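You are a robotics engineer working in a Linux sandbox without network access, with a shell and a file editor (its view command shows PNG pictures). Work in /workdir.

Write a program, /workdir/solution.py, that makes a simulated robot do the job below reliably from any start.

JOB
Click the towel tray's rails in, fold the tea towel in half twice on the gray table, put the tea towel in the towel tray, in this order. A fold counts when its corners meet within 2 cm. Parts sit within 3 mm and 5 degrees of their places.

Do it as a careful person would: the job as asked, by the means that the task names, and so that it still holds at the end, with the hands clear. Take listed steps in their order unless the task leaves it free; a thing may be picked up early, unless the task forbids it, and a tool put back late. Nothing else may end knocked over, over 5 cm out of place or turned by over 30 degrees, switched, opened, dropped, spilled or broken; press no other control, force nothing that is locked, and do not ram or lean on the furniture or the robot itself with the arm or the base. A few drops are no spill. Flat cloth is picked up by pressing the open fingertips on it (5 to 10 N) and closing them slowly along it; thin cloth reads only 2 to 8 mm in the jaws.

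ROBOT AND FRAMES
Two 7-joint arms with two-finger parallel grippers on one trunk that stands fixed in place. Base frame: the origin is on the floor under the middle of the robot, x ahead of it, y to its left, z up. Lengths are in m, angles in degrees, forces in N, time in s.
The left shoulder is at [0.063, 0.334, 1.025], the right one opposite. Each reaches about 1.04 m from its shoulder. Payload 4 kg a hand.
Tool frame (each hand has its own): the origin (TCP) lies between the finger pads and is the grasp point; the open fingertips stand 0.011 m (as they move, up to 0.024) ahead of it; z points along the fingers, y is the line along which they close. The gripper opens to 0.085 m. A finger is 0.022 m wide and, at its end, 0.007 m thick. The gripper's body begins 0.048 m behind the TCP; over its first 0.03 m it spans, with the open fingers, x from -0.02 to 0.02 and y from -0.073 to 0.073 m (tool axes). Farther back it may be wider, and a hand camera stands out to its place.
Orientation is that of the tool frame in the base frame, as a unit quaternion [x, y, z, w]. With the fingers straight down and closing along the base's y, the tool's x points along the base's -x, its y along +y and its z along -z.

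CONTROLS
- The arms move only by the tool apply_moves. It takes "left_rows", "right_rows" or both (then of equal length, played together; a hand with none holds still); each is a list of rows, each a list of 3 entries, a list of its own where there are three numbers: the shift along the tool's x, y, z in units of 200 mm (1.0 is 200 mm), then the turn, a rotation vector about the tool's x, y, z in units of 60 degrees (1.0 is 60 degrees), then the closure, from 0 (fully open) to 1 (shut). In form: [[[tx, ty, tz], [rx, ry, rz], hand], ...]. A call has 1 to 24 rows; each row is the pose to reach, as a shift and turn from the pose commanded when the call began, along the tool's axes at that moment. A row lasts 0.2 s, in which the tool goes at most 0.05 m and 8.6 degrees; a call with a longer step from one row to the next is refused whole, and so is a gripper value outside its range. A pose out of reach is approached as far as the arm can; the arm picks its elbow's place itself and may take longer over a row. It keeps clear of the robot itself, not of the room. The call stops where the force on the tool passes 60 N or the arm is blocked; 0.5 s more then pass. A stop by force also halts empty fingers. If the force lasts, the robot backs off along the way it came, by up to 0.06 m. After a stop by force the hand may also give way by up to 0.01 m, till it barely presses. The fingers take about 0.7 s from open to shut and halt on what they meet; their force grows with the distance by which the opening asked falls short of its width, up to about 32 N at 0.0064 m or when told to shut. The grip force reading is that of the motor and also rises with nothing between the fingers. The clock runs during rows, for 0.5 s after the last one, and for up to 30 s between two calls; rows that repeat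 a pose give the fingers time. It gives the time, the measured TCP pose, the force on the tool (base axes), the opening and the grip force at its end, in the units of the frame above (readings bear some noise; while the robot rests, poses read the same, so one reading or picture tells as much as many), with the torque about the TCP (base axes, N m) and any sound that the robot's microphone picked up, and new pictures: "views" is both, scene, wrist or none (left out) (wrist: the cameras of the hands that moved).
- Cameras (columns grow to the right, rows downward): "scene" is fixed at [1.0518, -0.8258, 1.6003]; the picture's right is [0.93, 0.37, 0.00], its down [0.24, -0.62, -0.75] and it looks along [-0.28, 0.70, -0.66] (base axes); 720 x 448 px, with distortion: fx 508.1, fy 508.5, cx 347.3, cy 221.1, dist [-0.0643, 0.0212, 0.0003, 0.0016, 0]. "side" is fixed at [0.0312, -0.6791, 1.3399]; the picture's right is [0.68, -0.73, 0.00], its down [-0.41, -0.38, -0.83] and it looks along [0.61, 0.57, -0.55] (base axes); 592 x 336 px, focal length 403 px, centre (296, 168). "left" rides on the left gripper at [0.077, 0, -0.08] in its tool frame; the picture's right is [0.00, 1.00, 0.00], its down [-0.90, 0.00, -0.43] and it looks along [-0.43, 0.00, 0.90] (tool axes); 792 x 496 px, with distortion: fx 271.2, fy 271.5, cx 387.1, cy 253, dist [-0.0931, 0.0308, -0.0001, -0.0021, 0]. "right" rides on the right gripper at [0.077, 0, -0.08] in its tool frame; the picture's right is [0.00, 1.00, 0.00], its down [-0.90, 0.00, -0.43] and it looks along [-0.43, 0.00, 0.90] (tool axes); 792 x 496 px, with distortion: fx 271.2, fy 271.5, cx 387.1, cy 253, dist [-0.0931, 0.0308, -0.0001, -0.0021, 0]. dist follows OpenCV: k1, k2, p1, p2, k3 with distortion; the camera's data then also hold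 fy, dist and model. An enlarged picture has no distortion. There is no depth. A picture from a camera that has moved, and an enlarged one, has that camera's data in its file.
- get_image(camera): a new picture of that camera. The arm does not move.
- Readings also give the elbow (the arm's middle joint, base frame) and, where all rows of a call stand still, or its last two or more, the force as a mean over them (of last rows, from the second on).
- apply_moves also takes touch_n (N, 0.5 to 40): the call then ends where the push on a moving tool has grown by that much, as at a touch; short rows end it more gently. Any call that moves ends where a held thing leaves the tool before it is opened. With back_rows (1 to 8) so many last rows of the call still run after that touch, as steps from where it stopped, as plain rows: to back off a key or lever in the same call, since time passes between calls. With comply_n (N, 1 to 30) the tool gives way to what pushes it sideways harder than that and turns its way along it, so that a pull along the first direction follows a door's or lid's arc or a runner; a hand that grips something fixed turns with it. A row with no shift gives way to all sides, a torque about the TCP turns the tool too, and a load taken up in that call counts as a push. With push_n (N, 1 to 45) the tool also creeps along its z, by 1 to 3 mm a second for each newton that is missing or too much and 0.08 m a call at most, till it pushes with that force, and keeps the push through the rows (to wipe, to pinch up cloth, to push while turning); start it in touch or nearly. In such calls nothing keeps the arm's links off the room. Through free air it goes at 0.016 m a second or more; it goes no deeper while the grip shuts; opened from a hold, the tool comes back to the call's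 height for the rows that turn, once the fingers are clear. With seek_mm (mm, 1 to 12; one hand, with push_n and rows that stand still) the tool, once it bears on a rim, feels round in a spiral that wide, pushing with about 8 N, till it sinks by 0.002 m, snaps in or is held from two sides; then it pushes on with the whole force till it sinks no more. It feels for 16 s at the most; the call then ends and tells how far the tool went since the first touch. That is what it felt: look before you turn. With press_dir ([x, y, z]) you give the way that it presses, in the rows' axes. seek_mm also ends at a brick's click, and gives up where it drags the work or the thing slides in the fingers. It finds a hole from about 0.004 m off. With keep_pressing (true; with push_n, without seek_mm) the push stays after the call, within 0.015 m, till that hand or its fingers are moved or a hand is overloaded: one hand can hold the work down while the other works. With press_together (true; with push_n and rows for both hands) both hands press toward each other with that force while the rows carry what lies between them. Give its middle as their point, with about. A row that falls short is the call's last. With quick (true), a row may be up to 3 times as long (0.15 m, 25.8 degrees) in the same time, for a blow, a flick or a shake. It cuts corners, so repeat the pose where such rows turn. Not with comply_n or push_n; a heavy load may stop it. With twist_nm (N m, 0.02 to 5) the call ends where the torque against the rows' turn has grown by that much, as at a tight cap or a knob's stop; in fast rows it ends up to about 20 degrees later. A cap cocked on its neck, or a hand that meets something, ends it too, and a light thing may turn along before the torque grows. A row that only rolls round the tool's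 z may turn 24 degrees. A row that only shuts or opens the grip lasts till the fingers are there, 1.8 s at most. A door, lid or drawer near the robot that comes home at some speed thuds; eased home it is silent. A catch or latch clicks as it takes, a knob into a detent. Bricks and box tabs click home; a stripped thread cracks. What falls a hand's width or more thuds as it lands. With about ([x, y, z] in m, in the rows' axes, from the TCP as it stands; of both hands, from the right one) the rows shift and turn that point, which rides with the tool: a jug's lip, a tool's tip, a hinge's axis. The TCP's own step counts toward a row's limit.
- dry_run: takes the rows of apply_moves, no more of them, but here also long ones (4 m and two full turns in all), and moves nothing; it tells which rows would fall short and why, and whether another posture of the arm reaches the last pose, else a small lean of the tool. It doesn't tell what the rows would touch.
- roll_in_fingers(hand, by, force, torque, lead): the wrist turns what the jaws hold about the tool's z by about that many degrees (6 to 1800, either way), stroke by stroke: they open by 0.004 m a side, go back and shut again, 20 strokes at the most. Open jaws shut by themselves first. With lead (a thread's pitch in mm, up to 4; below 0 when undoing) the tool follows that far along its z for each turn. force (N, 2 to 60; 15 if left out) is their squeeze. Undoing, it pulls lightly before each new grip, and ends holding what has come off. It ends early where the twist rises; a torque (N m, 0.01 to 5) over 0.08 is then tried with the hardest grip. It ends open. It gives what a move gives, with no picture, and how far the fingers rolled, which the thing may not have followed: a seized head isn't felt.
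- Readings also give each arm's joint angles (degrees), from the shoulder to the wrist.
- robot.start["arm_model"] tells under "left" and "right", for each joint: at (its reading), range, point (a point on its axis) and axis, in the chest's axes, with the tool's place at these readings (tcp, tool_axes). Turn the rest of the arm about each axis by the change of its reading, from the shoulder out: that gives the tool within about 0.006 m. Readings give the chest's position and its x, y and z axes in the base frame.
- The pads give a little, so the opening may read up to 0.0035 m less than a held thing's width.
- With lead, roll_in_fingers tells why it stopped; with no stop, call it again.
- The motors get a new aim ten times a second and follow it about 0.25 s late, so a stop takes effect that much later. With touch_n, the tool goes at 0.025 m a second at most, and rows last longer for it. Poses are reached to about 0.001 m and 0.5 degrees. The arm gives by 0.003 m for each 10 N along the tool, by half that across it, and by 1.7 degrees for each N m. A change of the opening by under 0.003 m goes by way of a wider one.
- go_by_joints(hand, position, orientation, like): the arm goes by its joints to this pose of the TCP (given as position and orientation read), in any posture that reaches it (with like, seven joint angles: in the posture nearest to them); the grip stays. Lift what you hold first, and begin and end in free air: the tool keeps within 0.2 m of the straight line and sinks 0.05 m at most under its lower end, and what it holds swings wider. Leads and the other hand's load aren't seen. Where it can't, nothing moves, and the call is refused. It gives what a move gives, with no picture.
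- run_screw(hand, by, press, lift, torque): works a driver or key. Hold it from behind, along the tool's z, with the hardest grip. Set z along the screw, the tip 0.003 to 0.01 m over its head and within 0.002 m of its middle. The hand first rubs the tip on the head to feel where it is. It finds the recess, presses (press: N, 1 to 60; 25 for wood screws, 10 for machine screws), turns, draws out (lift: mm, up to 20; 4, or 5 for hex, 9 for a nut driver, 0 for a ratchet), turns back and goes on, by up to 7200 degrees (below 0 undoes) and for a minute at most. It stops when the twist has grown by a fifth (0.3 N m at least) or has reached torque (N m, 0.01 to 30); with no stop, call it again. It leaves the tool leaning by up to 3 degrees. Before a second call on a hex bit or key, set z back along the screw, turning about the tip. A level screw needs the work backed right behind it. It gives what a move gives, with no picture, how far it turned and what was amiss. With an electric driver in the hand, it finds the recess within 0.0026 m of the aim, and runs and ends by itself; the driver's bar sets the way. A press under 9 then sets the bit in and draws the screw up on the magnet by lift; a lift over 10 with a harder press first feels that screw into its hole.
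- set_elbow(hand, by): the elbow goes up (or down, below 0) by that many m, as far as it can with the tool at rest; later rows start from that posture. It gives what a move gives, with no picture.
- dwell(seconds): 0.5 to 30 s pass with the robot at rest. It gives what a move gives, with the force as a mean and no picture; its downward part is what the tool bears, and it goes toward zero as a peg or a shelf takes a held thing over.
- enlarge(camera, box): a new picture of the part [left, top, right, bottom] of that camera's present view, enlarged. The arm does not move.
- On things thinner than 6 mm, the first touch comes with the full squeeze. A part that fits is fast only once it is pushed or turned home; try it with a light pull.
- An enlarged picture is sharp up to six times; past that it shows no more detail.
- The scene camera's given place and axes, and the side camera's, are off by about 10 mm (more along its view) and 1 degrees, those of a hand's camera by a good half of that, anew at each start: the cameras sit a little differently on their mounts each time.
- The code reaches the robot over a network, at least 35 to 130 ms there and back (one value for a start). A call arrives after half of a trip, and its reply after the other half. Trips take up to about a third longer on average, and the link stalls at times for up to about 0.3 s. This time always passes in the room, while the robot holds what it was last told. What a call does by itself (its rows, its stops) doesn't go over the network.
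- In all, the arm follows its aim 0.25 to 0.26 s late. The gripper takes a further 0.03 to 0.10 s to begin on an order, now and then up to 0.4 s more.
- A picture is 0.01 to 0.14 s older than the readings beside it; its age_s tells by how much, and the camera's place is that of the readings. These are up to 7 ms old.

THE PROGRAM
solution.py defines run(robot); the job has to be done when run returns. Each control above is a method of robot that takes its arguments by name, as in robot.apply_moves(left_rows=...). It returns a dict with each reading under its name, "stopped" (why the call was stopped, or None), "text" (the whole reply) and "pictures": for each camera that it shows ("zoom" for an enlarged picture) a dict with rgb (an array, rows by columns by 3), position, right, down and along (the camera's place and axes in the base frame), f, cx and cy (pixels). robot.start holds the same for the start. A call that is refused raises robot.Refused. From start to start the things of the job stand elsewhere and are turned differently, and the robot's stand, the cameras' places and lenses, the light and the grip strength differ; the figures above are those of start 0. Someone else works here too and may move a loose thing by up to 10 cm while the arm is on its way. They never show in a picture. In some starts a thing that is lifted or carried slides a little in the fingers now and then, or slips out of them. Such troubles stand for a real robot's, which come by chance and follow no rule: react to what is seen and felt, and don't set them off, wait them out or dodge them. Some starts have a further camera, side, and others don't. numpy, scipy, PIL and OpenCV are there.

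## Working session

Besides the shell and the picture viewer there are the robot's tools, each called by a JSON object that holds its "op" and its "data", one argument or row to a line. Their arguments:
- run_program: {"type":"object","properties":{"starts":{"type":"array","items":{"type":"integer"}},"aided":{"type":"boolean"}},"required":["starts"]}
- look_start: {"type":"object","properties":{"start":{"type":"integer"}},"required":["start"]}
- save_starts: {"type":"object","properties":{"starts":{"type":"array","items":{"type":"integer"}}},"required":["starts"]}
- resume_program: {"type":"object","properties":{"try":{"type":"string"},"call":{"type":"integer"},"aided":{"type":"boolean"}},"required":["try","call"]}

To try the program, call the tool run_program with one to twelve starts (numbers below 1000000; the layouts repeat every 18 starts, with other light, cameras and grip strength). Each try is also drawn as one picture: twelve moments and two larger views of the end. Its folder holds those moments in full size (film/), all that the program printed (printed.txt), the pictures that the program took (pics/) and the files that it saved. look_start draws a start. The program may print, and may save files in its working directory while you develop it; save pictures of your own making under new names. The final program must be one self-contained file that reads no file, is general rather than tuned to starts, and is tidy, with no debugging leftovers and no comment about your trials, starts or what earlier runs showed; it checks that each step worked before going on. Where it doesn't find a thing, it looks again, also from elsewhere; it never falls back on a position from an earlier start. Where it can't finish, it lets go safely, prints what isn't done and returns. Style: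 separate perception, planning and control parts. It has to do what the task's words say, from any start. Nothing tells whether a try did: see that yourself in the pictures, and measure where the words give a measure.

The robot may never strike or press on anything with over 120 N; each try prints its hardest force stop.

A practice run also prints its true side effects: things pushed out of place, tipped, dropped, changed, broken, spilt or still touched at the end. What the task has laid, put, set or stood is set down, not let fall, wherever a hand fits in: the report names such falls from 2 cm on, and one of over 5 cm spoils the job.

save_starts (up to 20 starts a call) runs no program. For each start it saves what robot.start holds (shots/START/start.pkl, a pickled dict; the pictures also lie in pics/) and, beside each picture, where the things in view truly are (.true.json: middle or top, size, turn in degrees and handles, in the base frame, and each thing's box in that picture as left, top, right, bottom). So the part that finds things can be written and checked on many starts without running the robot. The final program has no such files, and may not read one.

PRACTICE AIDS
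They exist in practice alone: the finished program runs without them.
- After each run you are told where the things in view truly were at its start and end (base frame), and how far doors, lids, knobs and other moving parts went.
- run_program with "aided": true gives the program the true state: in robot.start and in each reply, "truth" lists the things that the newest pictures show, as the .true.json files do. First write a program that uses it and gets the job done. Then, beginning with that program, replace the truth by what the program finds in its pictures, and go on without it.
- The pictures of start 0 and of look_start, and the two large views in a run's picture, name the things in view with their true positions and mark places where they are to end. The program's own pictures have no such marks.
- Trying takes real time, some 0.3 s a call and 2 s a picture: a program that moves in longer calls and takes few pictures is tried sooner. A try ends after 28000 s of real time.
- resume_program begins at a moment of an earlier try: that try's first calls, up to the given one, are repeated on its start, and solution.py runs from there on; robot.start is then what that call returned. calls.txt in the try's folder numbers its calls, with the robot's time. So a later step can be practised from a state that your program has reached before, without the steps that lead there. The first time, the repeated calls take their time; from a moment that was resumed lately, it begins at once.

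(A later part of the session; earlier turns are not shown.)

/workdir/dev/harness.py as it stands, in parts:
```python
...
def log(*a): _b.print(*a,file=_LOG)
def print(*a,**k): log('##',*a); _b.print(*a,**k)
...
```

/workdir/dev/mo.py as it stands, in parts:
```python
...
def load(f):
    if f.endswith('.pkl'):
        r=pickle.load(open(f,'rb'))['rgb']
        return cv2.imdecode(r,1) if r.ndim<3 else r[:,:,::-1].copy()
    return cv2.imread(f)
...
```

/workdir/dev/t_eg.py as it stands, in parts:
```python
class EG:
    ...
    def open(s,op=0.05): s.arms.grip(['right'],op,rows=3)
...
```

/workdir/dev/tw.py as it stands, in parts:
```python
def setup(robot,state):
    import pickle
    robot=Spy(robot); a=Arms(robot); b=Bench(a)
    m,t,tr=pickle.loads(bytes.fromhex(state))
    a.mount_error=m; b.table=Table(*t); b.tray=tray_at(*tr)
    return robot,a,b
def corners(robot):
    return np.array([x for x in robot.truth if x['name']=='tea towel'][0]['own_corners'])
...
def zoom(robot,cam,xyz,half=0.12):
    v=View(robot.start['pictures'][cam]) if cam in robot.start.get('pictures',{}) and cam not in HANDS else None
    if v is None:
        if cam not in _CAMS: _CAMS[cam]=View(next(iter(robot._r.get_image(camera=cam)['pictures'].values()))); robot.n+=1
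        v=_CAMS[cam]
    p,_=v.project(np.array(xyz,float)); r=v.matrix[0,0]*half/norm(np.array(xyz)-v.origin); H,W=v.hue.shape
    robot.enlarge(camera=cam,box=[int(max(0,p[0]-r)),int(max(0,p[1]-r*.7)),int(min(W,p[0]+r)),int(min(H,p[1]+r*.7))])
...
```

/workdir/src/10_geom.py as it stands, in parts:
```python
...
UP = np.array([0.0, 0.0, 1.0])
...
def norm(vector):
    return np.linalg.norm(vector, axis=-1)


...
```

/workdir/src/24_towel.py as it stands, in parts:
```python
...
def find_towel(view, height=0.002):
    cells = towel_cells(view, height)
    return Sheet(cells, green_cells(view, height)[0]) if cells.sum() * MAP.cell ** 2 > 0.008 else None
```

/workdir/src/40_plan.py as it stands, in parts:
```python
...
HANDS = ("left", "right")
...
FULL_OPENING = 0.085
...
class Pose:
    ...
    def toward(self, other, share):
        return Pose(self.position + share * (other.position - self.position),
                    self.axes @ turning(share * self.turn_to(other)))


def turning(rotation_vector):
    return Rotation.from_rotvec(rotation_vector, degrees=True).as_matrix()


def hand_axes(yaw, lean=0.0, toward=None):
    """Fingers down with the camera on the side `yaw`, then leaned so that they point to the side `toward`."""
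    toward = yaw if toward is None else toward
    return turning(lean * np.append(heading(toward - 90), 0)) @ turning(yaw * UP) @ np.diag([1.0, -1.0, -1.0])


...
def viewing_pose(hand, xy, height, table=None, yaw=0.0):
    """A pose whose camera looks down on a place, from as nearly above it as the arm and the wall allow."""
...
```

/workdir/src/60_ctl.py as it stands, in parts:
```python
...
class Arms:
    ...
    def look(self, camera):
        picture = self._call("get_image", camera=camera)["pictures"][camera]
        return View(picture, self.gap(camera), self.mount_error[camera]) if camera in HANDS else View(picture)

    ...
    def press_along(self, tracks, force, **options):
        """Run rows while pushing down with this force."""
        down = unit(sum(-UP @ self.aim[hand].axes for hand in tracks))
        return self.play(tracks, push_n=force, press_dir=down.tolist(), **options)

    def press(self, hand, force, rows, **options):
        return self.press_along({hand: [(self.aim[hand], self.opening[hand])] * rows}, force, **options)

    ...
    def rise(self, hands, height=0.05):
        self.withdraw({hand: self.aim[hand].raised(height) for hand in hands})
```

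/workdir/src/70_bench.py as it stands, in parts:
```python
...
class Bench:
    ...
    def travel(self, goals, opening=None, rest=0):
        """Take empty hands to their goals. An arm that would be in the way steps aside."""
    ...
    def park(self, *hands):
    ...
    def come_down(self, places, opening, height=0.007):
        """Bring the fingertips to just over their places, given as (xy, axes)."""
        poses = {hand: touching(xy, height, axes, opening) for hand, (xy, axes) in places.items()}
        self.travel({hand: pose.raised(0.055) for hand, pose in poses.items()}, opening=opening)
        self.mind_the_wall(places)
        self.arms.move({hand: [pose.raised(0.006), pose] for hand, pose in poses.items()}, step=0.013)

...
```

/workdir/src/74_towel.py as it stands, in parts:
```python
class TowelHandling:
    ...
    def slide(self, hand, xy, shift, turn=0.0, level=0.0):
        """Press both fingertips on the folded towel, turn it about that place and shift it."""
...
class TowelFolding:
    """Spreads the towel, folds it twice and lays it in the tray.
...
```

{"op": "run_program", "data": {
  "starts": [0,5,7,9,10,11,12,13,14,15,16,17],
  "aided": true
}}

```text
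start 0: the program ran to its end; ended at 948 s after 440 calls; force stops 0; side effects: none; picture: runs/061_start0/film.png
truly, at the start (base frame, m): long rail middle [0.654, 0.44, 0.757], turned 83.0 degrees; long rail middle [0.771, 0.302, 0.757], turned -82.0 degrees; short rail middle [0.769, 0.366, 0.757], turned 4.0 degrees; short rail middle [0.687, -0.14, 0.757], turned 24.0 degrees; tea towel middle [0.777, 0.104, 0.758], its own corners [[0.686, 0.204, 0.741], [0.706, 0.049, 0.741], [0.901, 0.025, 0.742], [0.873, 0.233, 0.742]], 23% lying open; gray table top [0.845, 0.025, 0.74], turned -90.0 degrees; towel tray top [0.71, -0.35, 0.749], turned -90.0 degrees; door lever middle [0.339, 0.622, 1.021], turned to -0.0 degrees (shut 0.0, open 40.0)
truly, at the end (base frame, m): long rail middle [0.703, -0.225, 0.766], turned 90.0 degrees; long rail middle [0.705, -0.475, 0.766], turned -90.0 degrees; short rail middle [0.854, -0.349, 0.766], turned 90.0 degrees; short rail middle [0.554, -0.351, 0.766], turned 90.0 degrees; tea towel middle [0.715, -0.348, 0.752], its own corners [[0.599, -0.264, 0.75], [0.602, -0.273, 0.755], [0.599, -0.274, 0.754], [0.608, -0.259, 0.752]], 26% lying open; gray table top [0.845, 0.025, 0.74], turned -90.0 degrees; towel tray top [0.704, -0.35, 0.749], turned -90.0 degrees; towel tray middle [0.704, -0.35, 0.747], turned -90.0 degrees; door lever middle [0.339, 0.622, 1.021], turned to -0.0 degrees (shut 0.0, open 40.0)
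truly, parts that move: door lever turns from 0 (shut) to 40 (open) degrees: -0 at the start, -0 to -0 on the way, -0 at the end
Not done: the rails are in, but the towel does not lie folded twice in the tray (the tray was not found).

start 5: the program ran to its end; ended at 1038 s after 509 calls; force stops 0; side effects: none; picture: runs/061_start5/film.png
truly, at the start (base frame, m): long rail middle [0.74, 0.506, 0.757], turned -89.0 degrees; long rail middle [0.64, 0.454, 0.757], turned -99.0 degrees; short rail middle [0.745, 0.315, 0.757], turned 42.0 degrees; short rail middle [0.728, -0.109, 0.757], turned 145.0 degrees; tea towel middle [0.777, 0.104, 0.758], its own corners [[0.686, 0.204, 0.741], [0.706, 0.049, 0.741], [0.901, 0.025, 0.742], [0.873, 0.233, 0.742]], 23% lying open; gray table top [0.845, 0.025, 0.74], turned -90.0 degrees; towel tray top [0.71, -0.35, 0.749], turned -90.0 degrees; towel tray middle [0.71, -0.35, 0.747], turned -90.0 degrees; door lever middle [0.339, 0.622, 1.021], turned to -0.0 degrees (shut 0.0, open 40.0)
truly, at the end (base frame, m): long rail middle [0.706, -0.225, 0.766], turned -90.0 degrees; long rail middle [0.707, -0.475, 0.766], turned -90.0 degrees; short rail middle [0.856, -0.35, 0.766], turned 90.0 degrees; short rail middle [0.556, -0.351, 0.766], turned 90.0 degrees; tea towel middle [0.733, -0.344, 0.753], its own corners [[0.617, -0.265, 0.75], [0.625, -0.268, 0.758], [0.62, -0.262, 0.758], [0.62, -0.268, 0.756]], 26% lying open; gray table top [0.845, 0.025, 0.74], turned -90.0 degrees; towel tray top [0.706, -0.35, 0.749], turned -90.0 degrees; towel tray middle [0.706, -0.35, 0.747], turned -90.0 degrees; door lever middle [0.339, 0.622, 1.021], turned to -0.0 degrees (shut 0.0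, open 40.0)
truly, parts that move: door lever turns from 0 (shut) to 40 (open) degrees: -0 at the start, -0 to -0 on the way, -0 at the end
Rails: stopped in row 7 (right hand): the held thing left the tool; the commanded pose is now the measured one; looking again.
Not done: the rails are in, but the towel does not lie folded twice in the tray (the tray was not found).

start 7: the program ran to its end; ended at 793 s after 386 calls; force stops 0; side effects: none; picture: runs/061_start7/film.png
truly, at the start (base frame, m): long rail middle [0.692, 0.395, 0.757], turned -78.0 degrees; long rail middle [0.662, 0.258, 0.757], turned -89.0 degrees; short rail middle [0.65, 0.322, 0.757], turned -174.0 degrees; short rail middle [0.76, -0.23, 0.757], turned 174.0 degrees; tea towel middle [0.745, 0.052, 0.76], its own corners [[0.643, 0.146, 0.741], [0.667, -0.015, 0.741], [0.865, -0.029, 0.741], [0.807, 0.194, 0.741]], 25% lying open; gray table top [0.845, -0.075, 0.74], turned -90.0 degrees; towel tray top [0.71, -0.45, 0.749], turned -90.0 degrees; door lever middle [0.339, 0.522, 1.021], turned to -0.0 degrees (shut 0.0, open 40.0); towel tray middle [0.71, -0.45, 0.747], turned -90.0 degrees
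truly, at the end (base frame, m): long rail middle [0.706, -0.325, 0.766], turned -90.0 degrees; long rail middle [0.706, -0.575, 0.766], turned -90.0 degrees; short rail middle [0.856, -0.45, 0.766], turned -90.0 degrees; short rail middle [0.556, -0.45, 0.766], turned 90.0 degrees; tea towel middle [0.716, -0.447, 0.753], its own corners [[0.6, -0.368, 0.75], [0.613, -0.373, 0.755], [0.598, -0.37, 0.754], [0.602, -0.368, 0.752]], 26% lying open; gray table top [0.845, -0.075, 0.74], turned -90.0 degrees; towel tray top [0.706, -0.45, 0.749], turned -90.0 degrees; door lever middle [0.339, 0.522, 1.021], turned to -0.0 degrees (shut 0.0, open 40.0); towel tray middle [0.706, -0.45, 0.747], turned -90.0 degrees
truly, parts that move: door lever turns from 0 (shut) to 40 (open) degrees: -0 at the start, -0 to -0 on the way, -0 at the end
Not done: the rails are in, but the towel does not lie folded twice in the tray (the tray was not found).

start 9: the program ran to its end; ended at 1372 s after 606 calls; force stops 0; side effects: none; picture: runs/061_start9/film.png
truly, at the start (base frame, m): long rail middle [0.663, 0.345, 0.757], turned -95.0 degrees; long rail middle [0.735, 0.421, 0.757], turned -104.0 degrees; short rail middle [0.651, 0.189, 0.757], turned -161.0 degrees; short rail middle [0.766, -0.289, 0.757], turned 180.0 degrees; tea towel middle [0.777, 0.004, 0.758], its own corners [[0.686, 0.104, 0.741], [0.706, -0.051, 0.741], [0.901, -0.075, 0.742], [0.873, 0.133, 0.742]], 23% lying open; gray table top [0.845, -0.075, 0.74], turned -90.0 degrees; towel tray top [0.71, -0.45, 0.749], turned -90.0 degrees; towel tray middle [0.71, -0.45, 0.747], turned -90.0 degrees; door lever middle [0.339, 0.522, 1.021], turned to -0.0 degrees (shut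 0.0, open 40.0)
truly, at the end (base frame, m): long rail middle [0.705, -0.579, 0.766], turned 90.0 degrees; long rail middle [0.706, -0.329, 0.766], turned 90.0 degrees; short rail middle [0.855, -0.454, 0.766], turned 90.0 degrees; short rail middle [0.555, -0.453, 0.766], turned 90.0 degrees; tea towel middle [0.626, 0.086, 0.747], its own corners [[0.541, 0.243, 0.743], [0.545, -0.075, 0.741], [0.553, -0.084, 0.745], [0.546, 0.238, 0.741]], 35% lying open; gray table top [0.845, -0.075, 0.74], turned -90.0 degrees; towel tray top [0.705, -0.454, 0.749], turned -90.0 degrees; door lever middle [0.339, 0.522, 1.021], turned to -0.0 degrees (shut 0.0, open 40.0); towel tray middle [0.705, -0.454, 0.747], turned -90.0 degrees
truly, parts that move: door lever turns from 0 (shut) to 40 (open) degrees: -0 at the start, -0 to -0 on the way, -0 at the end
Rails: stopped in row 7 (left hand): the held thing left the tool; the commanded pose is now the measured one; looking again.
Towel: the towel would not lie flat; looking again.
Towel: the fingers hold the upper layer only; looking again.
Not done: the rails are in, but the towel does not lie folded twice in the tray (the towel is not folded twice).

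start 10: the program ran to its end; ended at 873 s after 432 calls; force stops 0; side effects: none; picture: runs/061_start10/film.png
truly, at the start (base frame, m): long rail middle [0.753, 0.423, 0.757], turned -91.0 degrees; long rail middle [0.684, 0.317, 0.757], turned 95.0 degrees; short rail middle [0.761, 0.392, 0.757], turned 0.0 degrees; short rail middle [0.757, -0.173, 0.757], turned -5.0 degrees; tea towel middle [0.777, 0.104, 0.758], its own corners [[0.686, 0.204, 0.741], [0.706, 0.049, 0.741], [0.901, 0.025, 0.742], [0.873, 0.233, 0.742]], 23% lying open; gray table top [0.845, 0.025, 0.74], turned -90.0 degrees; towel tray top [0.71, -0.35, 0.749], turned -90.0 degrees; door lever middle [0.339, 0.622, 1.021], turned to -0.0 degrees (shut 0.0, open 40.0); towel tray middle [0.71, -0.35, 0.747], turned -90.0 degrees
truly, at the end (base frame, m): long rail middle [0.707, -0.226, 0.766], turned -90.0 degrees; long rail middle [0.706, -0.476, 0.766], turned -90.0 degrees; short rail middle [0.856, -0.351, 0.766], turned 90.0 degrees; short rail middle [0.556, -0.35, 0.766], turned -90.0 degrees; tea towel middle [0.72, -0.353, 0.753], its own corners [[0.616, -0.279, 0.75], [0.59, -0.288, 0.752], [0.587, -0.282, 0.75], [0.617, -0.281, 0.752]], 26% lying open; gray table top [0.845, 0.025, 0.74], turned -90.0 degrees; towel tray top [0.706, -0.351, 0.749], turned -90.0 degrees; towel tray middle [0.706, -0.351, 0.747], turned -90.0 degrees; door lever middle [0.339, 0.622, 1.021], turned to -0.0 degrees (shut 0.0, open 40.0)
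truly, parts that move: door lever turns from 0 (shut) to 40 (open) degrees: -0 at the start, -0 to -0 on the way, -0 at the end
Not done: the rails are in, but the towel does not lie folded twice in the tray (the tray was not found).

start 11: the program ran to its end; ended at 1349 s after 722 calls; force stops 0; side effects: none; picture: runs/061_start11/film.png
truly, at the start (base frame, m): long rail middle [0.689, 0.142, 0.757], turned 93.0 degrees; long rail middle [0.761, 0.393, 0.757], turned 75.0 degrees; short rail middle [0.658, 0.256, 0.757], turned -11.0 degrees; short rail middle [0.734, -0.243, 0.757], turned 158.0 degrees; tea towel middle [0.777, 0.004, 0.758], its own corners [[0.686, 0.104, 0.741], [0.706, -0.051, 0.741], [0.901, -0.075, 0.742], [0.873, 0.133, 0.742]], 23% lying open; gray table top [0.845, -0.075, 0.74], turned -90.0 degrees; towel tray top [0.71, -0.45, 0.749], turned -90.0 degrees; door lever middle [0.339, 0.522, 1.021], turned to -0.0 degrees (shut 0.0, open 40.0); towel tray middle [0.71, -0.45, 0.747], turned -90.0 degrees
truly, at the end (base frame, m): long rail middle [0.71, -0.566, 0.766], turned 90.0 degrees; long rail middle [0.709, -0.316, 0.766], turned 90.0 degrees; short rail middle [0.86, -0.441, 0.766], turned -90.0 degrees; short rail middle [0.56, -0.442, 0.766], turned 90.0 degrees; tea towel middle [0.623, 0.083, 0.746], its own corners [[0.542, 0.248, 0.743], [0.548, -0.092, 0.741], [0.553, -0.099, 0.741], [0.546, 0.244, 0.741]], 37% lying open; gray table top [0.845, -0.075, 0.74], turned -90.0 degrees; towel tray top [0.71, -0.441, 0.749], turned -90.0 degrees; door lever middle [0.339, 0.522, 1.021], turned to -0.0 degrees (shut 0.0, open 40.0); towel tray middle [0.71, -0.441, 0.747], turned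 -90.0 degrees
truly, parts that move: door lever turns from 0 (shut) to 40 (open) degrees: -0 at the start, -0 to -0 on the way, -0 at the end
Rails: stopped in row 7 (right hand): the held thing left the tool; the commanded pose is now the measured one; looking again.
Rails: a rail slipped out of the fingers; looking again.
Rails: stopped in row 8 (right hand): the held thing left the tool; the commanded pose is now the measured one; looking again.
Rails: stopped in row 8 (right hand): the held thing left the tool; the commanded pose is now the measured one; looking again.
Rails: stopped in row 8 (left hand): the held thing left the tool; the commanded pose is now the measured one; looking again.
Rails: a rail went in without a click, and is being turned over; looking again.
Rails: stopped in row 13 (right hand): the held thing left the tool; the commanded pose is now the measured one; looking again.
Towel: the fingers hold the upper layer only; looking again.
Towel: the fingers hold the upper layer only; looking again.
Not done: the rails are in, but the towel does not lie folded twice in the tray (the towel is not folded twice).

start 12: the program ran to its end; ended at 1365 s after 625 calls; force stops 0; side effects: none; picture: runs/061_start12/film.png
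truly, at the start (base frame, m): long rail middle [0.662, 0.322, 0.757], turned 80.0 degrees; long rail middle [0.659, 0.385, 0.757], turned -85.0 degrees; short rail middle [0.751, 0.247, 0.757], turned 167.0 degrees; short rail middle [0.661, -0.105, 0.757], turned -119.0 degrees; tea towel middle [0.777, 0.054, 0.758], its own corners [[0.686, 0.154, 0.741], [0.706, -0.001, 0.741], [0.901, -0.025, 0.742], [0.873, 0.183, 0.742]], 23% lying open; gray table top [0.845, -0.025, 0.74], turned -90.0 degrees; towel tray top [0.71, -0.4, 0.749], turned -90.0 degrees; door lever middle [0.339, 0.572, 1.021], turned to -0.0 degrees (shut 0.0, open 40.0); towel tray middle [0.71, -0.4, 0.747], turned -90.0 degrees
truly, at the end (base frame, m): long rail middle [0.704, -0.528, 0.766], turned 89.0 degrees; long rail middle [0.71, -0.278, 0.766], turned -91.0 degrees; short rail middle [0.857, -0.406, 0.766], turned 89.0 degrees; short rail middle [0.557, -0.399, 0.766], turned -91.0 degrees; tea towel middle [0.724, -0.404, 0.753], its own corners [[0.599, -0.322, 0.75], [0.626, -0.329, 0.755], [0.614, -0.328, 0.754], [0.602, -0.326, 0.752]], 27% lying open; gray table top [0.845, -0.025, 0.74], turned -90.0 degrees; towel tray top [0.707, -0.403, 0.749], turned -91.0 degrees; towel tray middle [0.707, -0.403, 0.747], turned -91.0 degrees; door lever middle [0.339, 0.572, 1.021], turned to -0.0 degrees (shut 0.0, open 40.0)
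truly, parts that move: door lever turns from 0 (shut) to 40 (open) degrees: -0 at the start, -0 to -0 on the way, -0 at the end
Towel: the towel would not lie flat; looking again.
Not done: the rails are in, but the towel does not lie folded twice in the tray (the tray was not found).

start 13: the program ran to its end; ended at 829 s after 404 calls; force stops 0; side effects: none; picture: runs/061_start13/film.png
truly, at the start (base frame, m): long rail middle [0.749, 0.433, 0.757], turned 94.0 degrees; long rail middle [0.739, 0.333, 0.757], turned -87.0 degrees; short rail middle [0.657, 0.383, 0.757], turned 8.0 degrees; short rail middle [0.652, -0.081, 0.757], turned -56.0 degrees; tea towel middle [0.777, 0.104, 0.758], its own corners [[0.686, 0.204, 0.741], [0.706, 0.049, 0.741], [0.901, 0.025, 0.742], [0.873, 0.233, 0.742]], 23% lying open; gray table top [0.845, 0.025, 0.74], turned -90.0 degrees; towel tray top [0.71, -0.35, 0.749], turned -90.0 degrees; towel tray middle [0.71, -0.35, 0.747], turned -90.0 degrees; door lever middle [0.339, 0.622, 1.021], turned to -0.0 degrees (shut 0.0, open 40.0)
truly, at the end (base frame, m): long rail middle [0.707, -0.226, 0.766], turned -90.0 degrees; long rail middle [0.708, -0.476, 0.766], turned -90.0 degrees; short rail middle [0.857, -0.351, 0.766], turned 90.0 degrees; short rail middle [0.557, -0.351, 0.766], turned -90.0 degrees; tea towel middle [0.625, 0.086, 0.746], its own corners [[0.546, 0.247, 0.743], [0.545, -0.084, 0.741], [0.548, -0.086, 0.741], [0.55, 0.243, 0.741]], 36% lying open; gray table top [0.845, 0.025, 0.74], turned -90.0 degrees; towel tray top [0.707, -0.351, 0.749], turned -90.0 degrees; towel tray middle [0.707, -0.351, 0.747], turned -90.0 degrees; door lever middle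 [0.339, 0.622, 1.021], turned to -0.0 degrees (shut 0.0, open 40.0)
truly, parts that move: door lever turns from 0 (shut) to 40 (open) degrees: -0 at the start, -0 to -0 on the way, -0 at the end
Towel: the fingers hold the upper layer only; looking again.
Towel: the fingers hold the upper layer only; looking again.
Not done: the rails are in, but the towel does not lie folded twice in the tray (the towel is not folded twice).

start 14: the program ran to its end; ended at 791 s after 392 calls; force stops 0; side effects: none; picture: runs/061_start14/film.png
truly, at the start (base frame, m): long rail middle [0.704, 0.512, 0.757], turned 88.0 degrees; long rail middle [0.739, 0.442, 0.757], turned -85.0 degrees; short rail middle [0.655, 0.288, 0.757], turned -154.0 degrees; short rail middle [0.731, -0.119, 0.757], turned 146.0 degrees; tea towel middle [0.777, 0.104, 0.758], its own corners [[0.686, 0.204, 0.741], [0.706, 0.049, 0.741], [0.901, 0.025, 0.742], [0.873, 0.233, 0.742]], 23% lying open; gray table top [0.845, 0.025, 0.74], turned -90.0 degrees; towel tray top [0.71, -0.35, 0.749], turned -90.0 degrees; door lever middle [0.339, 0.622, 1.021], turned to -0.0 degrees (shut 0.0, open 40.0); towel tray middle [0.71, -0.35, 0.747], turned -90.0 degrees
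truly, at the end (base frame, m): long rail middle [0.709, -0.225, 0.766], turned -90.0 degrees; long rail middle [0.707, -0.475, 0.766], turned -90.0 degrees; short rail middle [0.858, -0.351, 0.766], turned -90.0 degrees; short rail middle [0.558, -0.349, 0.766], turned 90.0 degrees; tea towel middle [0.622, 0.074, 0.746], its own corners [[0.539, 0.244, 0.743], [0.544, -0.085, 0.741], [0.546, -0.09, 0.741], [0.543, 0.24, 0.741]], 36% lying open; gray table top [0.845, 0.025, 0.74], turned -90.0 degrees; towel tray top [0.708, -0.35, 0.749], turned -90.0 degrees; towel tray middle [0.708, -0.35, 0.747], turned -90.0 degrees; door lever middle [0.339, 0.622, 1.021], turned to -0.0 degrees (shut 0.0, open 40.0)
truly, parts that move: door lever turns from 0 (shut) to 40 (open) degrees: -0 at the start, -0 to -0 on the way, -0 at the end
Towel: the fingers hold the upper layer only; looking again.
Towel: the fingers hold the upper layer only; looking again.
Not done: the rails are in, but the towel does not lie folded twice in the tray (the towel is not folded twice).

start 15: the program ran to its end; ended at 668 s after 340 calls; force stops 0; side effects: none; picture: runs/061_start15/film.png
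truly, at the start (base frame, m): long rail middle [0.678, 0.438, 0.757], turned 80.0 degrees; long rail middle [0.763, 0.352, 0.757], turned -85.0 degrees; short rail middle [0.656, 0.218, 0.757], turned 156.0 degrees; short rail middle [0.719, -0.182, 0.757], turned 30.0 degrees; tea towel middle [0.797, 0.05, 0.759], its own corners [[0.691, 0.141, 0.741], [0.729, -0.023, 0.741], [0.914, -0.037, 0.741], [0.843, 0.186, 0.741]], 24% lying open; gray table top [0.845, -0.025, 0.74], turned -90.0 degrees; towel tray top [0.71, -0.4, 0.749], turned -90.0 degrees; door lever middle [0.339, 0.572, 1.021], turned to -0.0 degrees (shut 0.0, open 40.0); towel tray middle [0.71, -0.4, 0.747], turned -90.0 degrees
truly, at the end (base frame, m): long rail middle [0.706, -0.276, 0.766], turned -90.0 degrees; long rail middle [0.707, -0.526, 0.766], turned 90.0 degrees; short rail middle [0.857, -0.4, 0.766], turned 90.0 degrees; short rail middle [0.557, -0.402, 0.766], turned 90.0 degrees; tea towel middle [0.712, -0.392, 0.753], its own corners [[0.601, -0.312, 0.75], [0.602, -0.312, 0.755], [0.601, -0.307, 0.753], [0.603, -0.313, 0.752]], 26% lying open; gray table top [0.845, -0.025, 0.74], turned -90.0 degrees; towel tray top [0.707, -0.401, 0.749], turned -90.0 degrees; towel tray middle [0.707, -0.401, 0.747], turned -90.0 degrees; door lever middle [0.339, 0.572, 1.021], turned to -0.0 degrees (shut 0.0, open 40.0)
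truly, parts that move: door lever turns from 0 (shut) to 40 (open) degrees: -0 at the start, -0 to -0 on the way, -0 at the end
Not done: the rails are in, but the towel does not lie folded twice in the tray (the tray was not found).

start 16: the program ran to its end; ended at 1451 s after 642 calls; force stops 0; side effects: none; picture: runs/061_start16/film.png
truly, at the start (base frame, m): long rail middle [0.715, 0.478, 0.757], turned 77.0 degrees; long rail middle [0.706, 0.293, 0.757], turned -88.0 degrees; short rail middle [0.698, 0.332, 0.757], turned 3.0 degrees; short rail middle [0.715, -0.06, 0.757], turned 168.0 degrees; tea towel middle [0.777, 0.104, 0.758], its own corners [[0.686, 0.204, 0.741], [0.706, 0.049, 0.741], [0.901, 0.025, 0.742], [0.873, 0.233, 0.742]], 23% lying open; gray table top [0.845, 0.025, 0.74], turned -90.0 degrees; towel tray top [0.71, -0.35, 0.749], turned -90.0 degrees; door lever middle [0.339, 0.622, 1.021], turned to -0.0 degrees (shut 0.0, open 40.0)
truly, at the end (base frame, m): long rail middle [0.711, -0.243, 0.766], turned 88.0 degrees; long rail middle [0.7, -0.493, 0.766], turned -92.0 degrees; short rail middle [0.855, -0.374, 0.766], turned 88.0 degrees; short rail middle [0.556, -0.362, 0.766], turned 88.0 degrees; tea towel middle [0.681, 0.119, 0.742], its own corners [[0.497, 0.22, 0.742], [0.939, 0.14, 0.748], [0.792, -0.144, 0.743], [0.49, 0.142, 0.665]], 72% lying open; gray table top [0.845, 0.025, 0.74], turned -90.0 degrees; towel tray top [0.705, -0.368, 0.749], turned -92.0 degrees; towel tray middle [0.705, -0.368, 0.747], turned -92.0 degrees; door lever middle [0.339, 0.622, 1.021], turned to -0.0 degrees (shut 0.0, open 40.0)
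truly, parts that move: door lever turns from 0 (shut) to 40 (open) degrees: -0 at the start, -0 to -0 on the way, -0 at the end
Towel: the corners of the second fold do not meet; looking again.
Towel: the towel would not lie flat; looking again.
Not done: the rails are in, but the towel does not lie folded twice in the tray (the towel is not folded twice).

start 17: the program ran to its end; ended at 1161 s after 548 calls; force stops 0; side effects: none; picture: runs/061_start17/film.png
truly, at the start (base frame, m): long rail middle [0.663, 0.469, 0.757], turned 77.0 degrees; long rail middle [0.706, 0.255, 0.757], turned -80.0 degrees; short rail middle [0.625, 0.347, 0.757], turned 12.0 degrees; short rail middle [0.724, -0.122, 0.757], turned -156.0 degrees; tea towel middle [0.777, 0.104, 0.758], its own corners [[0.686, 0.204, 0.741], [0.706, 0.049, 0.741], [0.901, 0.025, 0.742], [0.873, 0.233, 0.742]], 23% lying open; gray table top [0.845, 0.025, 0.74], turned -90.0 degrees; towel tray top [0.71, -0.35, 0.749], turned -90.0 degrees; door lever middle [0.339, 0.622, 1.021], turned to -0.0 degrees (shut 0.0, open 40.0); towel tray middle [0.71, -0.35, 0.747], turned -90.0 degrees
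truly, at the end (base frame, m): long rail middle [0.707, -0.224, 0.766], turned 89.0 degrees; long rail middle [0.704, -0.474, 0.766], turned -91.0 degrees; short rail middle [0.855, -0.35, 0.766], turned 89.0 degrees; short rail middle [0.555, -0.347, 0.766], turned -91.0 degrees; tea towel middle [0.707, -0.346, 0.753], its own corners [[0.595, -0.261, 0.75], [0.595, -0.268, 0.756], [0.596, -0.264, 0.755], [0.598, -0.265, 0.753]], 25% lying open; gray table top [0.845, 0.025, 0.74], turned -90.0 degrees; towel tray top [0.705, -0.349, 0.749], turned -91.0 degrees; towel tray middle [0.705, -0.349, 0.747], turned -91.0 degrees; door lever middle [0.339, 0.622, 1.021], turned to -0.0 degrees (shut 0.0, open 40.0)
truly, parts that move: door lever turns from 0 (shut) to 40 (open) degrees: -0 at the start, -0 to -0 on the way, -0 at the end
Towel: the towel would not lie flat; looking again.
Not done: the rails are in, but the towel does not lie folded twice in the tray (the tray was not found).
```

```bash
cd /workdir && cat > trs <<'E'
#!/usr/bin/env python
import sys,re,ast,numpy as np
for r in sys.argv[1:]:
    print(r,end='')
    for l in open(f'/workdir/runs/{r}/log.txt'):
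        m=re.search(r'towel (\[\[.*\]\]) open (\S+)',l)
        if m: C=np.array(ast.literal_eval(m[1]))
        if l.startswith('TR'):
            tag=l.split()[1]; c=np.array(ast.literal_eval(re.search(r'\[\[.*\]\]',l)[0])); g=float(l.split()[-1])*1000
            if tag in('down','pinch','up50'): print(('\n  ' if tag=='down' else ''),f'{tag[0]}:g{g:.1f} x{c[[0,3],0].mean():.0f},{c[[1,2],0].mean():.0f} d{c[:,1].sum()/2:.0f} s{(c[[0,3],1].mean()-c[[1,2],1].mean())/2:.0f}',end=' |')
            else: print(f'\n     {tag}',str((c-c[1]).tolist()).replace(' ',''),c[1],end='')
        if l.startswith('sheet 2'): print('\n     gap %d'%(1000*np.linalg.norm(C[:,None]-C,axis=2).max()),str(np.round((C-C[1])[:,:2]*1000).astype(int).tolist()).replace(' ',''),end='')
    print()
E
chmod +x trs; ./trs $(cd runs; ls -d 061*); grep -c leant runs/061*/log.txt | grep -v ':0'
```

```text
061_start0
   d:g80.2 x-74,-72 d2 s238 | p:g3.6 x-78,-73 d13 s198 | p:g4.3 x-78,-70 d2 s191 | u:g4.3 x-78,-70 d0 s177 |
     hang [[-21,-28,4],[0,0,0],[-16,-7,0],[-13,-25,7]] [  27  -50 -198]
     laid [[-2,-16,0],[0,0,0],[-7,9,1],[2,-14,-1]] [-187  -66  -13]
     gap 25 [[-3,-16],[0,0],[-8,9],[1,-14]]
     gap 24 [[2,15],[0,0],[8,-9],[-2,13]]
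061_start10
   d:g80.5 x-70,-74 d-8 s235 | p:g6.4 x-72,-72 d-14 s200 | p:g13.2 x-72,-76 d-18 s188 | u:g4.7 x-78,-76 d-22 s158 |
     hang [[-42,-2,12],[0,0,0],[-15,1,-12],[-38,6,13]] [  11  -83 -179]
     laid [[11,-8,1],[0,0,0],[-12,2,-2],[14,-1,0]] [-167  -92  -10]
     gap 26 [[11,-7],[0,0],[-13,3],[13,0]]
     gap 25 [[-11,7],[0,0],[12,-4],[-13,0]]
061_start11
   d:g80.3 x-74,-76 d6 s236 | p:g7.5 x-76,-72 d6 s203 | p:g6.0 x-74,-71 d6 s189 | u:g11.3 x-74,-69 d13 s171 |
   d:g80.3 x-74,-72 d-2 s236 | p:g6.6 x-74,-70 d4 s204 | p:g7.1 x-72,-66 d-2 s190 | u:g8.0 x-70,-64 d-4 s169 |
061_start12
   d:g80.0 x-76,-71 d4 s237 | p:g7.7 x-84,-70 d-2 s200 | p:g7.3 x-83,-68 d1 s185 | u:g3.3 x-82,-68 d20 s164 |
     hang [[-6,-19,-18],[0,0,0],[4,-2,-10],[0,-11,-19]] [  16  -60 -172]
     laid [[-21,-14,1],[0,0,0],[-9,-2,0],[-19,-10,0]] [-168  -64  -11]
     gap 25 [[-21,-14],[0,0],[-9,-2],[-19,-10]]
     gap 24 [[20,14],[0,0],[9,2],[18,11]]
061_start13
   d:g80.1 x-72,-74 d2 s237 | p:g12.6 x-76,-76 d-0 s206 | p:g12.6 x-74,-72 d-4 s192 | u:g7.8 x-72,-73 d-3 s162 |
   d:g80.4 x-72,-72 d0 s237 | p:g12.6 x-70,-70 d-0 s206 | p:g12.5 x-70,-70 d-5 s192 | u:g8.1 x-68,-70 d-2 s165 |
061_start14
   d:g79.8 x-67,-74 d2 s234 | p:g6.2 x-70,-72 d-0 s206 | p:g5.9 x-70,-72 d2 s191 | u:g5.8 x-75,-74 d2 s165 |
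   d:g80.3 x-77,-74 d2 s236 | p:g6.0 x-72,-70 d3 s206 | p:g5.7 x-75,-70 d0 s191 | u:g13.2 x-76,-72 d0 s164 |
061_start15
   d:g80.3 x-74,-74 d-2 s238 | p:g3.8 x-76,-72 d2 s202 | p:g3.1 x-78,-78 d-0 s188 | u:g3.1 x-79,-80 d-1 s176 |
     hang [[-36,-28,4],[0,0,0],[-10,-20,0],[-32,-18,2]] [  29  -50 -197]
     laid [[-6,-10,5],[0,0,0],[-1,-7,2],[-1,-8,3]] [-184  -73  -11]
     gap 12 [[-5,-10],[0,0],[-1,-7],[-1,-8]]
     gap 11 [[6,9],[0,0],[1,7],[2,7]]
061_start16
   d:g80.3 x-76,-68 d-12 s236 | p:g9.1 x-77,-72 d-10 s201 | p:g7.1 x-76,-69 d-18 s186 | u:g3.5 x-79,-76 d-18 s153 |
     hang [[-21,-4,11],[0,0,0],[-2,-16,-1],[-13,1,14]] [   0  -67 -178]
     laid [[8,-2,4],[0,0,0],[0,-11,2],[13,5,2]] [-171  -75  -11]
     gap 21 [[8,-2],[0,0],[-1,-11],[13,5]]
061_start17
   d:g80.4 x-70,-78 d4 s235 | p:g3.5 x-65,-66 d8 s203 | p:g3.5 x-69,-66 d6 s193 | u:g3.5 x-72,-68 d2 s179 |
     hang [[-27,-22,0],[0,0,0],[-1,1,-2],[-17,-6,-1]] [  22  -56 -196]
     laid [[-3,-11,3],[0,0,0],[1,-1,1],[3,-7,2]] [-191  -67  -11]
     gap 11 [[-3,-11],[0,0],[1,-1],[3,-7]]
     gap 11 [[4,9],[0,0],[0,1],[-1,6]]
061_start5
   d:g80.5 x-74,-71 d19 s229 | p:g4.3 x-74,-69 d25 s194 | p:g3.0 x-72,-68 d24 s178 | u:g3.0 x-75,-68 d23 s164 |
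     hang [[-18,-32,-8],[0,0,0],[0,-18,-4],[-10,-17,-9]] [   2  -49 -183]
     laid [[-16,-16,1],[0,0,0],[-13,-5,0],[-11,-13,0]] [-174  -59  -12]
     gap 22 [[-16,-16],[0,0],[-13,-5],[-10,-13]]
     gap 21 [[16,14],[0,0],[14,3],[11,11]]
061_start7
   d:g80.3 x-72,-75 d2 s237 | p:g5.0 x-71,-73 d2 s205 | p:g3.7 x-71,-67 d6 s189 | u:g3.7 x-70,-62 d9 s174 |
     hang [[-25,-30,-10],[0,0,0],[-12,-23,-12],[-20,-27,-10]] [  26  -36 -187]
     laid [[-11,-25,1],[0,0,0],[-12,-12,1],[-8,-23,0]] [-181  -45  -11]
     gap 27 [[-11,-25],[0,0],[-12,-12],[-8,-23]]
     gap 25 [[10,23],[0,0],[12,10],[7,21]]
061_start9
   d:g80.2 x-73,-71 d0 s238 | p:g6.2 x-76,-72 d2 s203 | p:g9.6 x-76,-72 d12 s187 | u:g5.0 x-80,-75 d2 s160 |
```

```bash
cd /workdir && cp -r src src_v1 && ./mkt 059_start15 <<'E'
def run(robot):
    robot,arms,bench=setup(robot,STATE)
    t=TowelFolding(bench); t.folds=1; h=t.hands
    s=h.look(np.array([0.66,0.08]),0.4)
    h.slide('left',s.middle,np.array([0.67,0.08])-s.middle,0)
    s=h.look(np.array([0.66,0.08]),0.4)
    h.slide('left',s.middle,np.array([0.699,0.08])-s.middle,-90)
    s=h.look(np.array([0.68,0.08]),0.43)
    zoom(robot,'scene',[0.55,0.08,0.74],0.2)
    try: zoom(robot,'side',[0.5,0.08,0.74],0.15)
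    except Exception as e: print(e)
    print(corners(robot))
E
```

```text
(no output)
```

{"op": "resume_program", "data": {
  "try": "059_start15",
  "call": 366,
  "aided": true
}}

```text
start 15: the program ran to its end; ended at 704 s after 22 calls; force stops 0; side effects: none; picture: runs/062_start15/film.png
truly, at the start (base frame, m): long rail middle [0.678, 0.438, 0.757], turned 80.0 degrees; long rail middle [0.763, 0.352, 0.757], turned -85.0 degrees; short rail middle [0.656, 0.218, 0.757], turned 156.0 degrees; short rail middle [0.719, -0.182, 0.757], turned 30.0 degrees; tea towel middle [0.797, 0.05, 0.759], its own corners [[0.691, 0.141, 0.741], [0.729, -0.023, 0.741], [0.914, -0.037, 0.741], [0.843, 0.186, 0.741]], 24% lying open; gray table top [0.845, -0.025, 0.74], turned -90.0 degrees; towel tray top [0.71, -0.4, 0.749], turned -90.0 degrees; door lever middle [0.339, 0.572, 1.021], turned to -0.0 degrees (shut 0.0, open 40.0); towel tray middle [0.71, -0.4, 0.747], turned -90.0 degrees
truly, at the end (base frame, m): long rail middle [0.711, -0.276, 0.766], turned -90.0 degrees; long rail middle [0.71, -0.526, 0.766], turned 90.0 degrees; short rail middle [0.861, -0.402, 0.766], turned -90.0 degrees; short rail middle [0.561, -0.4, 0.766], turned 90.0 degrees; tea towel middle [0.697, 0.073, 0.742], its own corners [[0.904, 0.203, 0.743], [0.466, 0.089, 0.722], [0.464, 0.086, 0.716], [0.902, 0.197, 0.741]], 48% lying open; gray table top [0.845, -0.025, 0.74], turned -90.0 degrees; towel tray top [0.711, -0.401, 0.749], turned -90.0 degrees; towel tray middle [0.711, -0.401, 0.747], turned -90.0 degrees
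truly, parts that move: door lever turns from 0 (shut) to 40 (open) degrees: -0 at the start, -0 to -0 on the way, -0 at the end
[[0.904 0.203 0.743]
 [0.466 0.089 0.722]
 [0.464 0.086 0.716]
 [0.902 0.197 0.741]]
```

```bash
cd /workdir; ./show 062_start15 3 600
```

```text
(no output)
```

View /workdir/v/m.png

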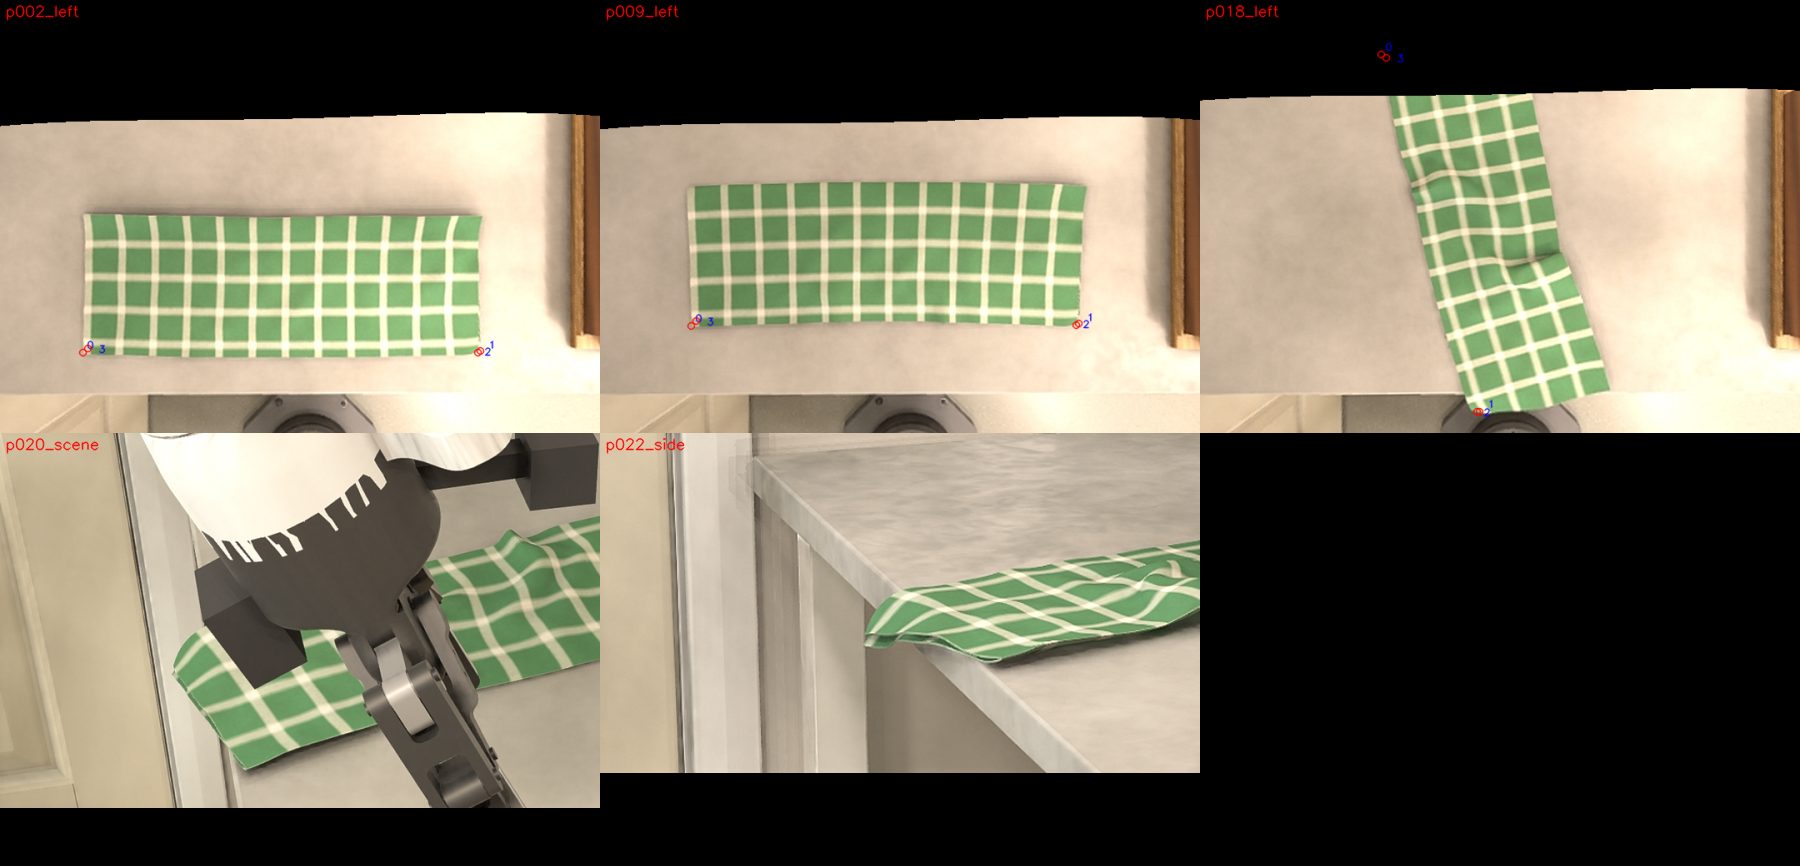

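```bash
cd /workdir && cat > dev/t_e6.py <<'E'
def turn_strip(h,xy,shift,turn,over):
    arms=h.arms; hand='left'
    h.bench.come_down({hand: (xy, hand_axes(-turn / 2))}, 0.08, 0.009)
    arms.press(hand, 6, rows=4)
    for step, angle in [((0.045,0),0),((0,0),(turn+over)/2),((0,0),(turn+over)/2),((0,0),-over),(shift-[0.045,0],0)]:
        start = arms.aim[hand]
        end = Pose(start.position + np.append(step, 0), turning(angle * UP) @ start.axes)
        shares = np.linspace(0, 1, 2 + int(max(norm(step) / 0.006, abs(angle) / 7)))
        arms.press_along({hand: [(start.toward(end, share), 0.08) for share in shares]}, 6)
    arms.rise([hand])
def long_look(h,y):
    h.bench.travel({'left':viewing_pose('left',np.array([0.68,y]),0.33,yaw=-90)},opening=FULL_OPENING,rest=3)
    s=find_towel(h.arms.look('left')); log(s.corners); return s
def run(robot):
    robot,arms,bench=setup(robot,STATE)
    t=TowelFolding(bench); t.folds=1; h=t.hands
    s=find_towel(arms.look('left'))
    turn_strip(h,s.middle,np.array([bench.table.front-0.035+0.238,0.01])-s.middle,-90,-15)
    long_look(h,0.01)
    print(corners(robot))
    bench.park(*HANDS)
E
./mkt 059_start15 < dev/t_e6.py; python - <<'E'
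import pickle
s=pickle.load(open('shots/0/start.pkl','rb'))
m=s['arm_model']['left']
print([j['range'] for j in m['joints']] if 'joints' in m else m)
E
```

```text
{'at': [37.75, 35.74, 61.19, 82.47, -31.32, 79.99, -155.82], 'range': [[-175.0, 175.0], [-126.0, 126.0], [-175.0, 175.0], [2.0, 145.0], [-175.0, 175.0], [-117.0, 117.0], [-175.0, 175.0]], 'point': [[0.06, 0.33, -0.1284], [0.0633, 0.3342, 0.0], [0.1644, 0.2641, 0.1708], [0.2632, 0.1836, 0.3383], [0.4523, 0.2623, 0.299], [0.5476, 0.3048, 0.2807], [0.5479, 0.3047, 0.1133]], 'axis': [[0.0, 0.0, -1.0], [0.6122, 0.7907, 0.0], [0.4618, -0.3576, 0.8117], [-0.2673, 0.8165, 0.5117], [0.899, 0.4025, -0.1726], [-0.4087, 0.9127, -0.0002], [0.0012, 0.0003, -1.0]], 'slides': [False, False, False, False, False, False, False], 'tcp': [0.548, 0.3047, -0.0288], 'tool_axes': [[-1.0, 0.0011, -0.0012], [0.0011, 1.0, 0.0003], [0.0012, 0.0003, -1.0]]}
```

{"op": "resume_program", "data": {
  "try": "059_start15",
  "call": 366,
  "aided": true
}}

```text
start 15: the program ran to its end; ended at 697 s after 13 calls; force stops 0; side effects: none; picture: runs/063_start15/film.png
truly, at the start (base frame, m): long rail middle [0.678, 0.438, 0.757], turned 80.0 degrees; long rail middle [0.763, 0.352, 0.757], turned -85.0 degrees; short rail middle [0.656, 0.218, 0.757], turned 156.0 degrees; short rail middle [0.719, -0.182, 0.757], turned 30.0 degrees; tea towel middle [0.797, 0.05, 0.759], its own corners [[0.691, 0.141, 0.741], [0.729, -0.023, 0.741], [0.914, -0.037, 0.741], [0.843, 0.186, 0.741]], 24% lying open; gray table top [0.845, -0.025, 0.74], turned -90.0 degrees; towel tray top [0.71, -0.4, 0.749], turned -90.0 degrees; door lever middle [0.339, 0.572, 1.021], turned to -0.0 degrees (shut 0.0, open 40.0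); towel tray middle [0.71, -0.4, 0.747], turned -90.0 degrees
truly, at the end (base frame, m): long rail middle [0.711, -0.276, 0.766], turned -90.0 degrees; long rail middle [0.71, -0.526, 0.766], turned 90.0 degrees; short rail middle [0.861, -0.402, 0.766], turned -90.0 degrees; short rail middle [0.561, -0.4, 0.766], turned 90.0 degrees; tea towel middle [0.696, 0.027, 0.741], its own corners [[0.905, 0.142, 0.743], [0.475, 0.093, 0.724], [0.481, 0.093, 0.713], [0.903, 0.137, 0.741]], 48% lying open; gray table top [0.845, -0.025, 0.74], turned -90.0 degrees; towel tray top [0.711, -0.401, 0.749], turned -90.0 degrees; towel tray middle [0.711, -0.401, 0.747], turned -90.0 degrees; door lever middle [0.339, 0.572, 1.021], turned to -0.0 degrees (shut 0.0, open 40.0)
truly, parts that move: door lever turns from 0 (shut) to 40 (open) degrees: -0 at the start, -0 to -0 on the way, -0 at the end
[[0.905 0.142 0.743]
 [0.475 0.093 0.724]
 [0.481 0.093 0.713]
 [0.903 0.137 0.741]]
```

```bash
cd /workdir; ./show 063_start15 2 600; tail -8 runs/063_start15/log.txt | cut -c1-200; ls dev
```

```text
 [ 0.4925 -0.0755]
 [ 0.928  -0.026 ]
 [ 0.9122  0.1136]]
## [[0.905 0.142 0.743]
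 [0.475 0.093 0.724]
 [0.481 0.093 0.713]
 [0.903 0.137 0.741]]
13 t=697/42  L [0.5802,0.3309,1.036] F[-0.3,-0.6,0.3] g0.0851 J[9,13,12,98,-6,43,6] 
base0.py
cam0.py
ed.py
fk.py
harness.py
layouts.py
lib.py
mirror.py
mo.py
sheets.py
surveys.py
t_all.py
t_diag.py
t_e6.py
t_eg.py
t_f2.py
t_f2b.py
t_lay.py
t_one.py
t_pin.py
t_rails.py
t_trace.py
t_tray.py
tw.py
```

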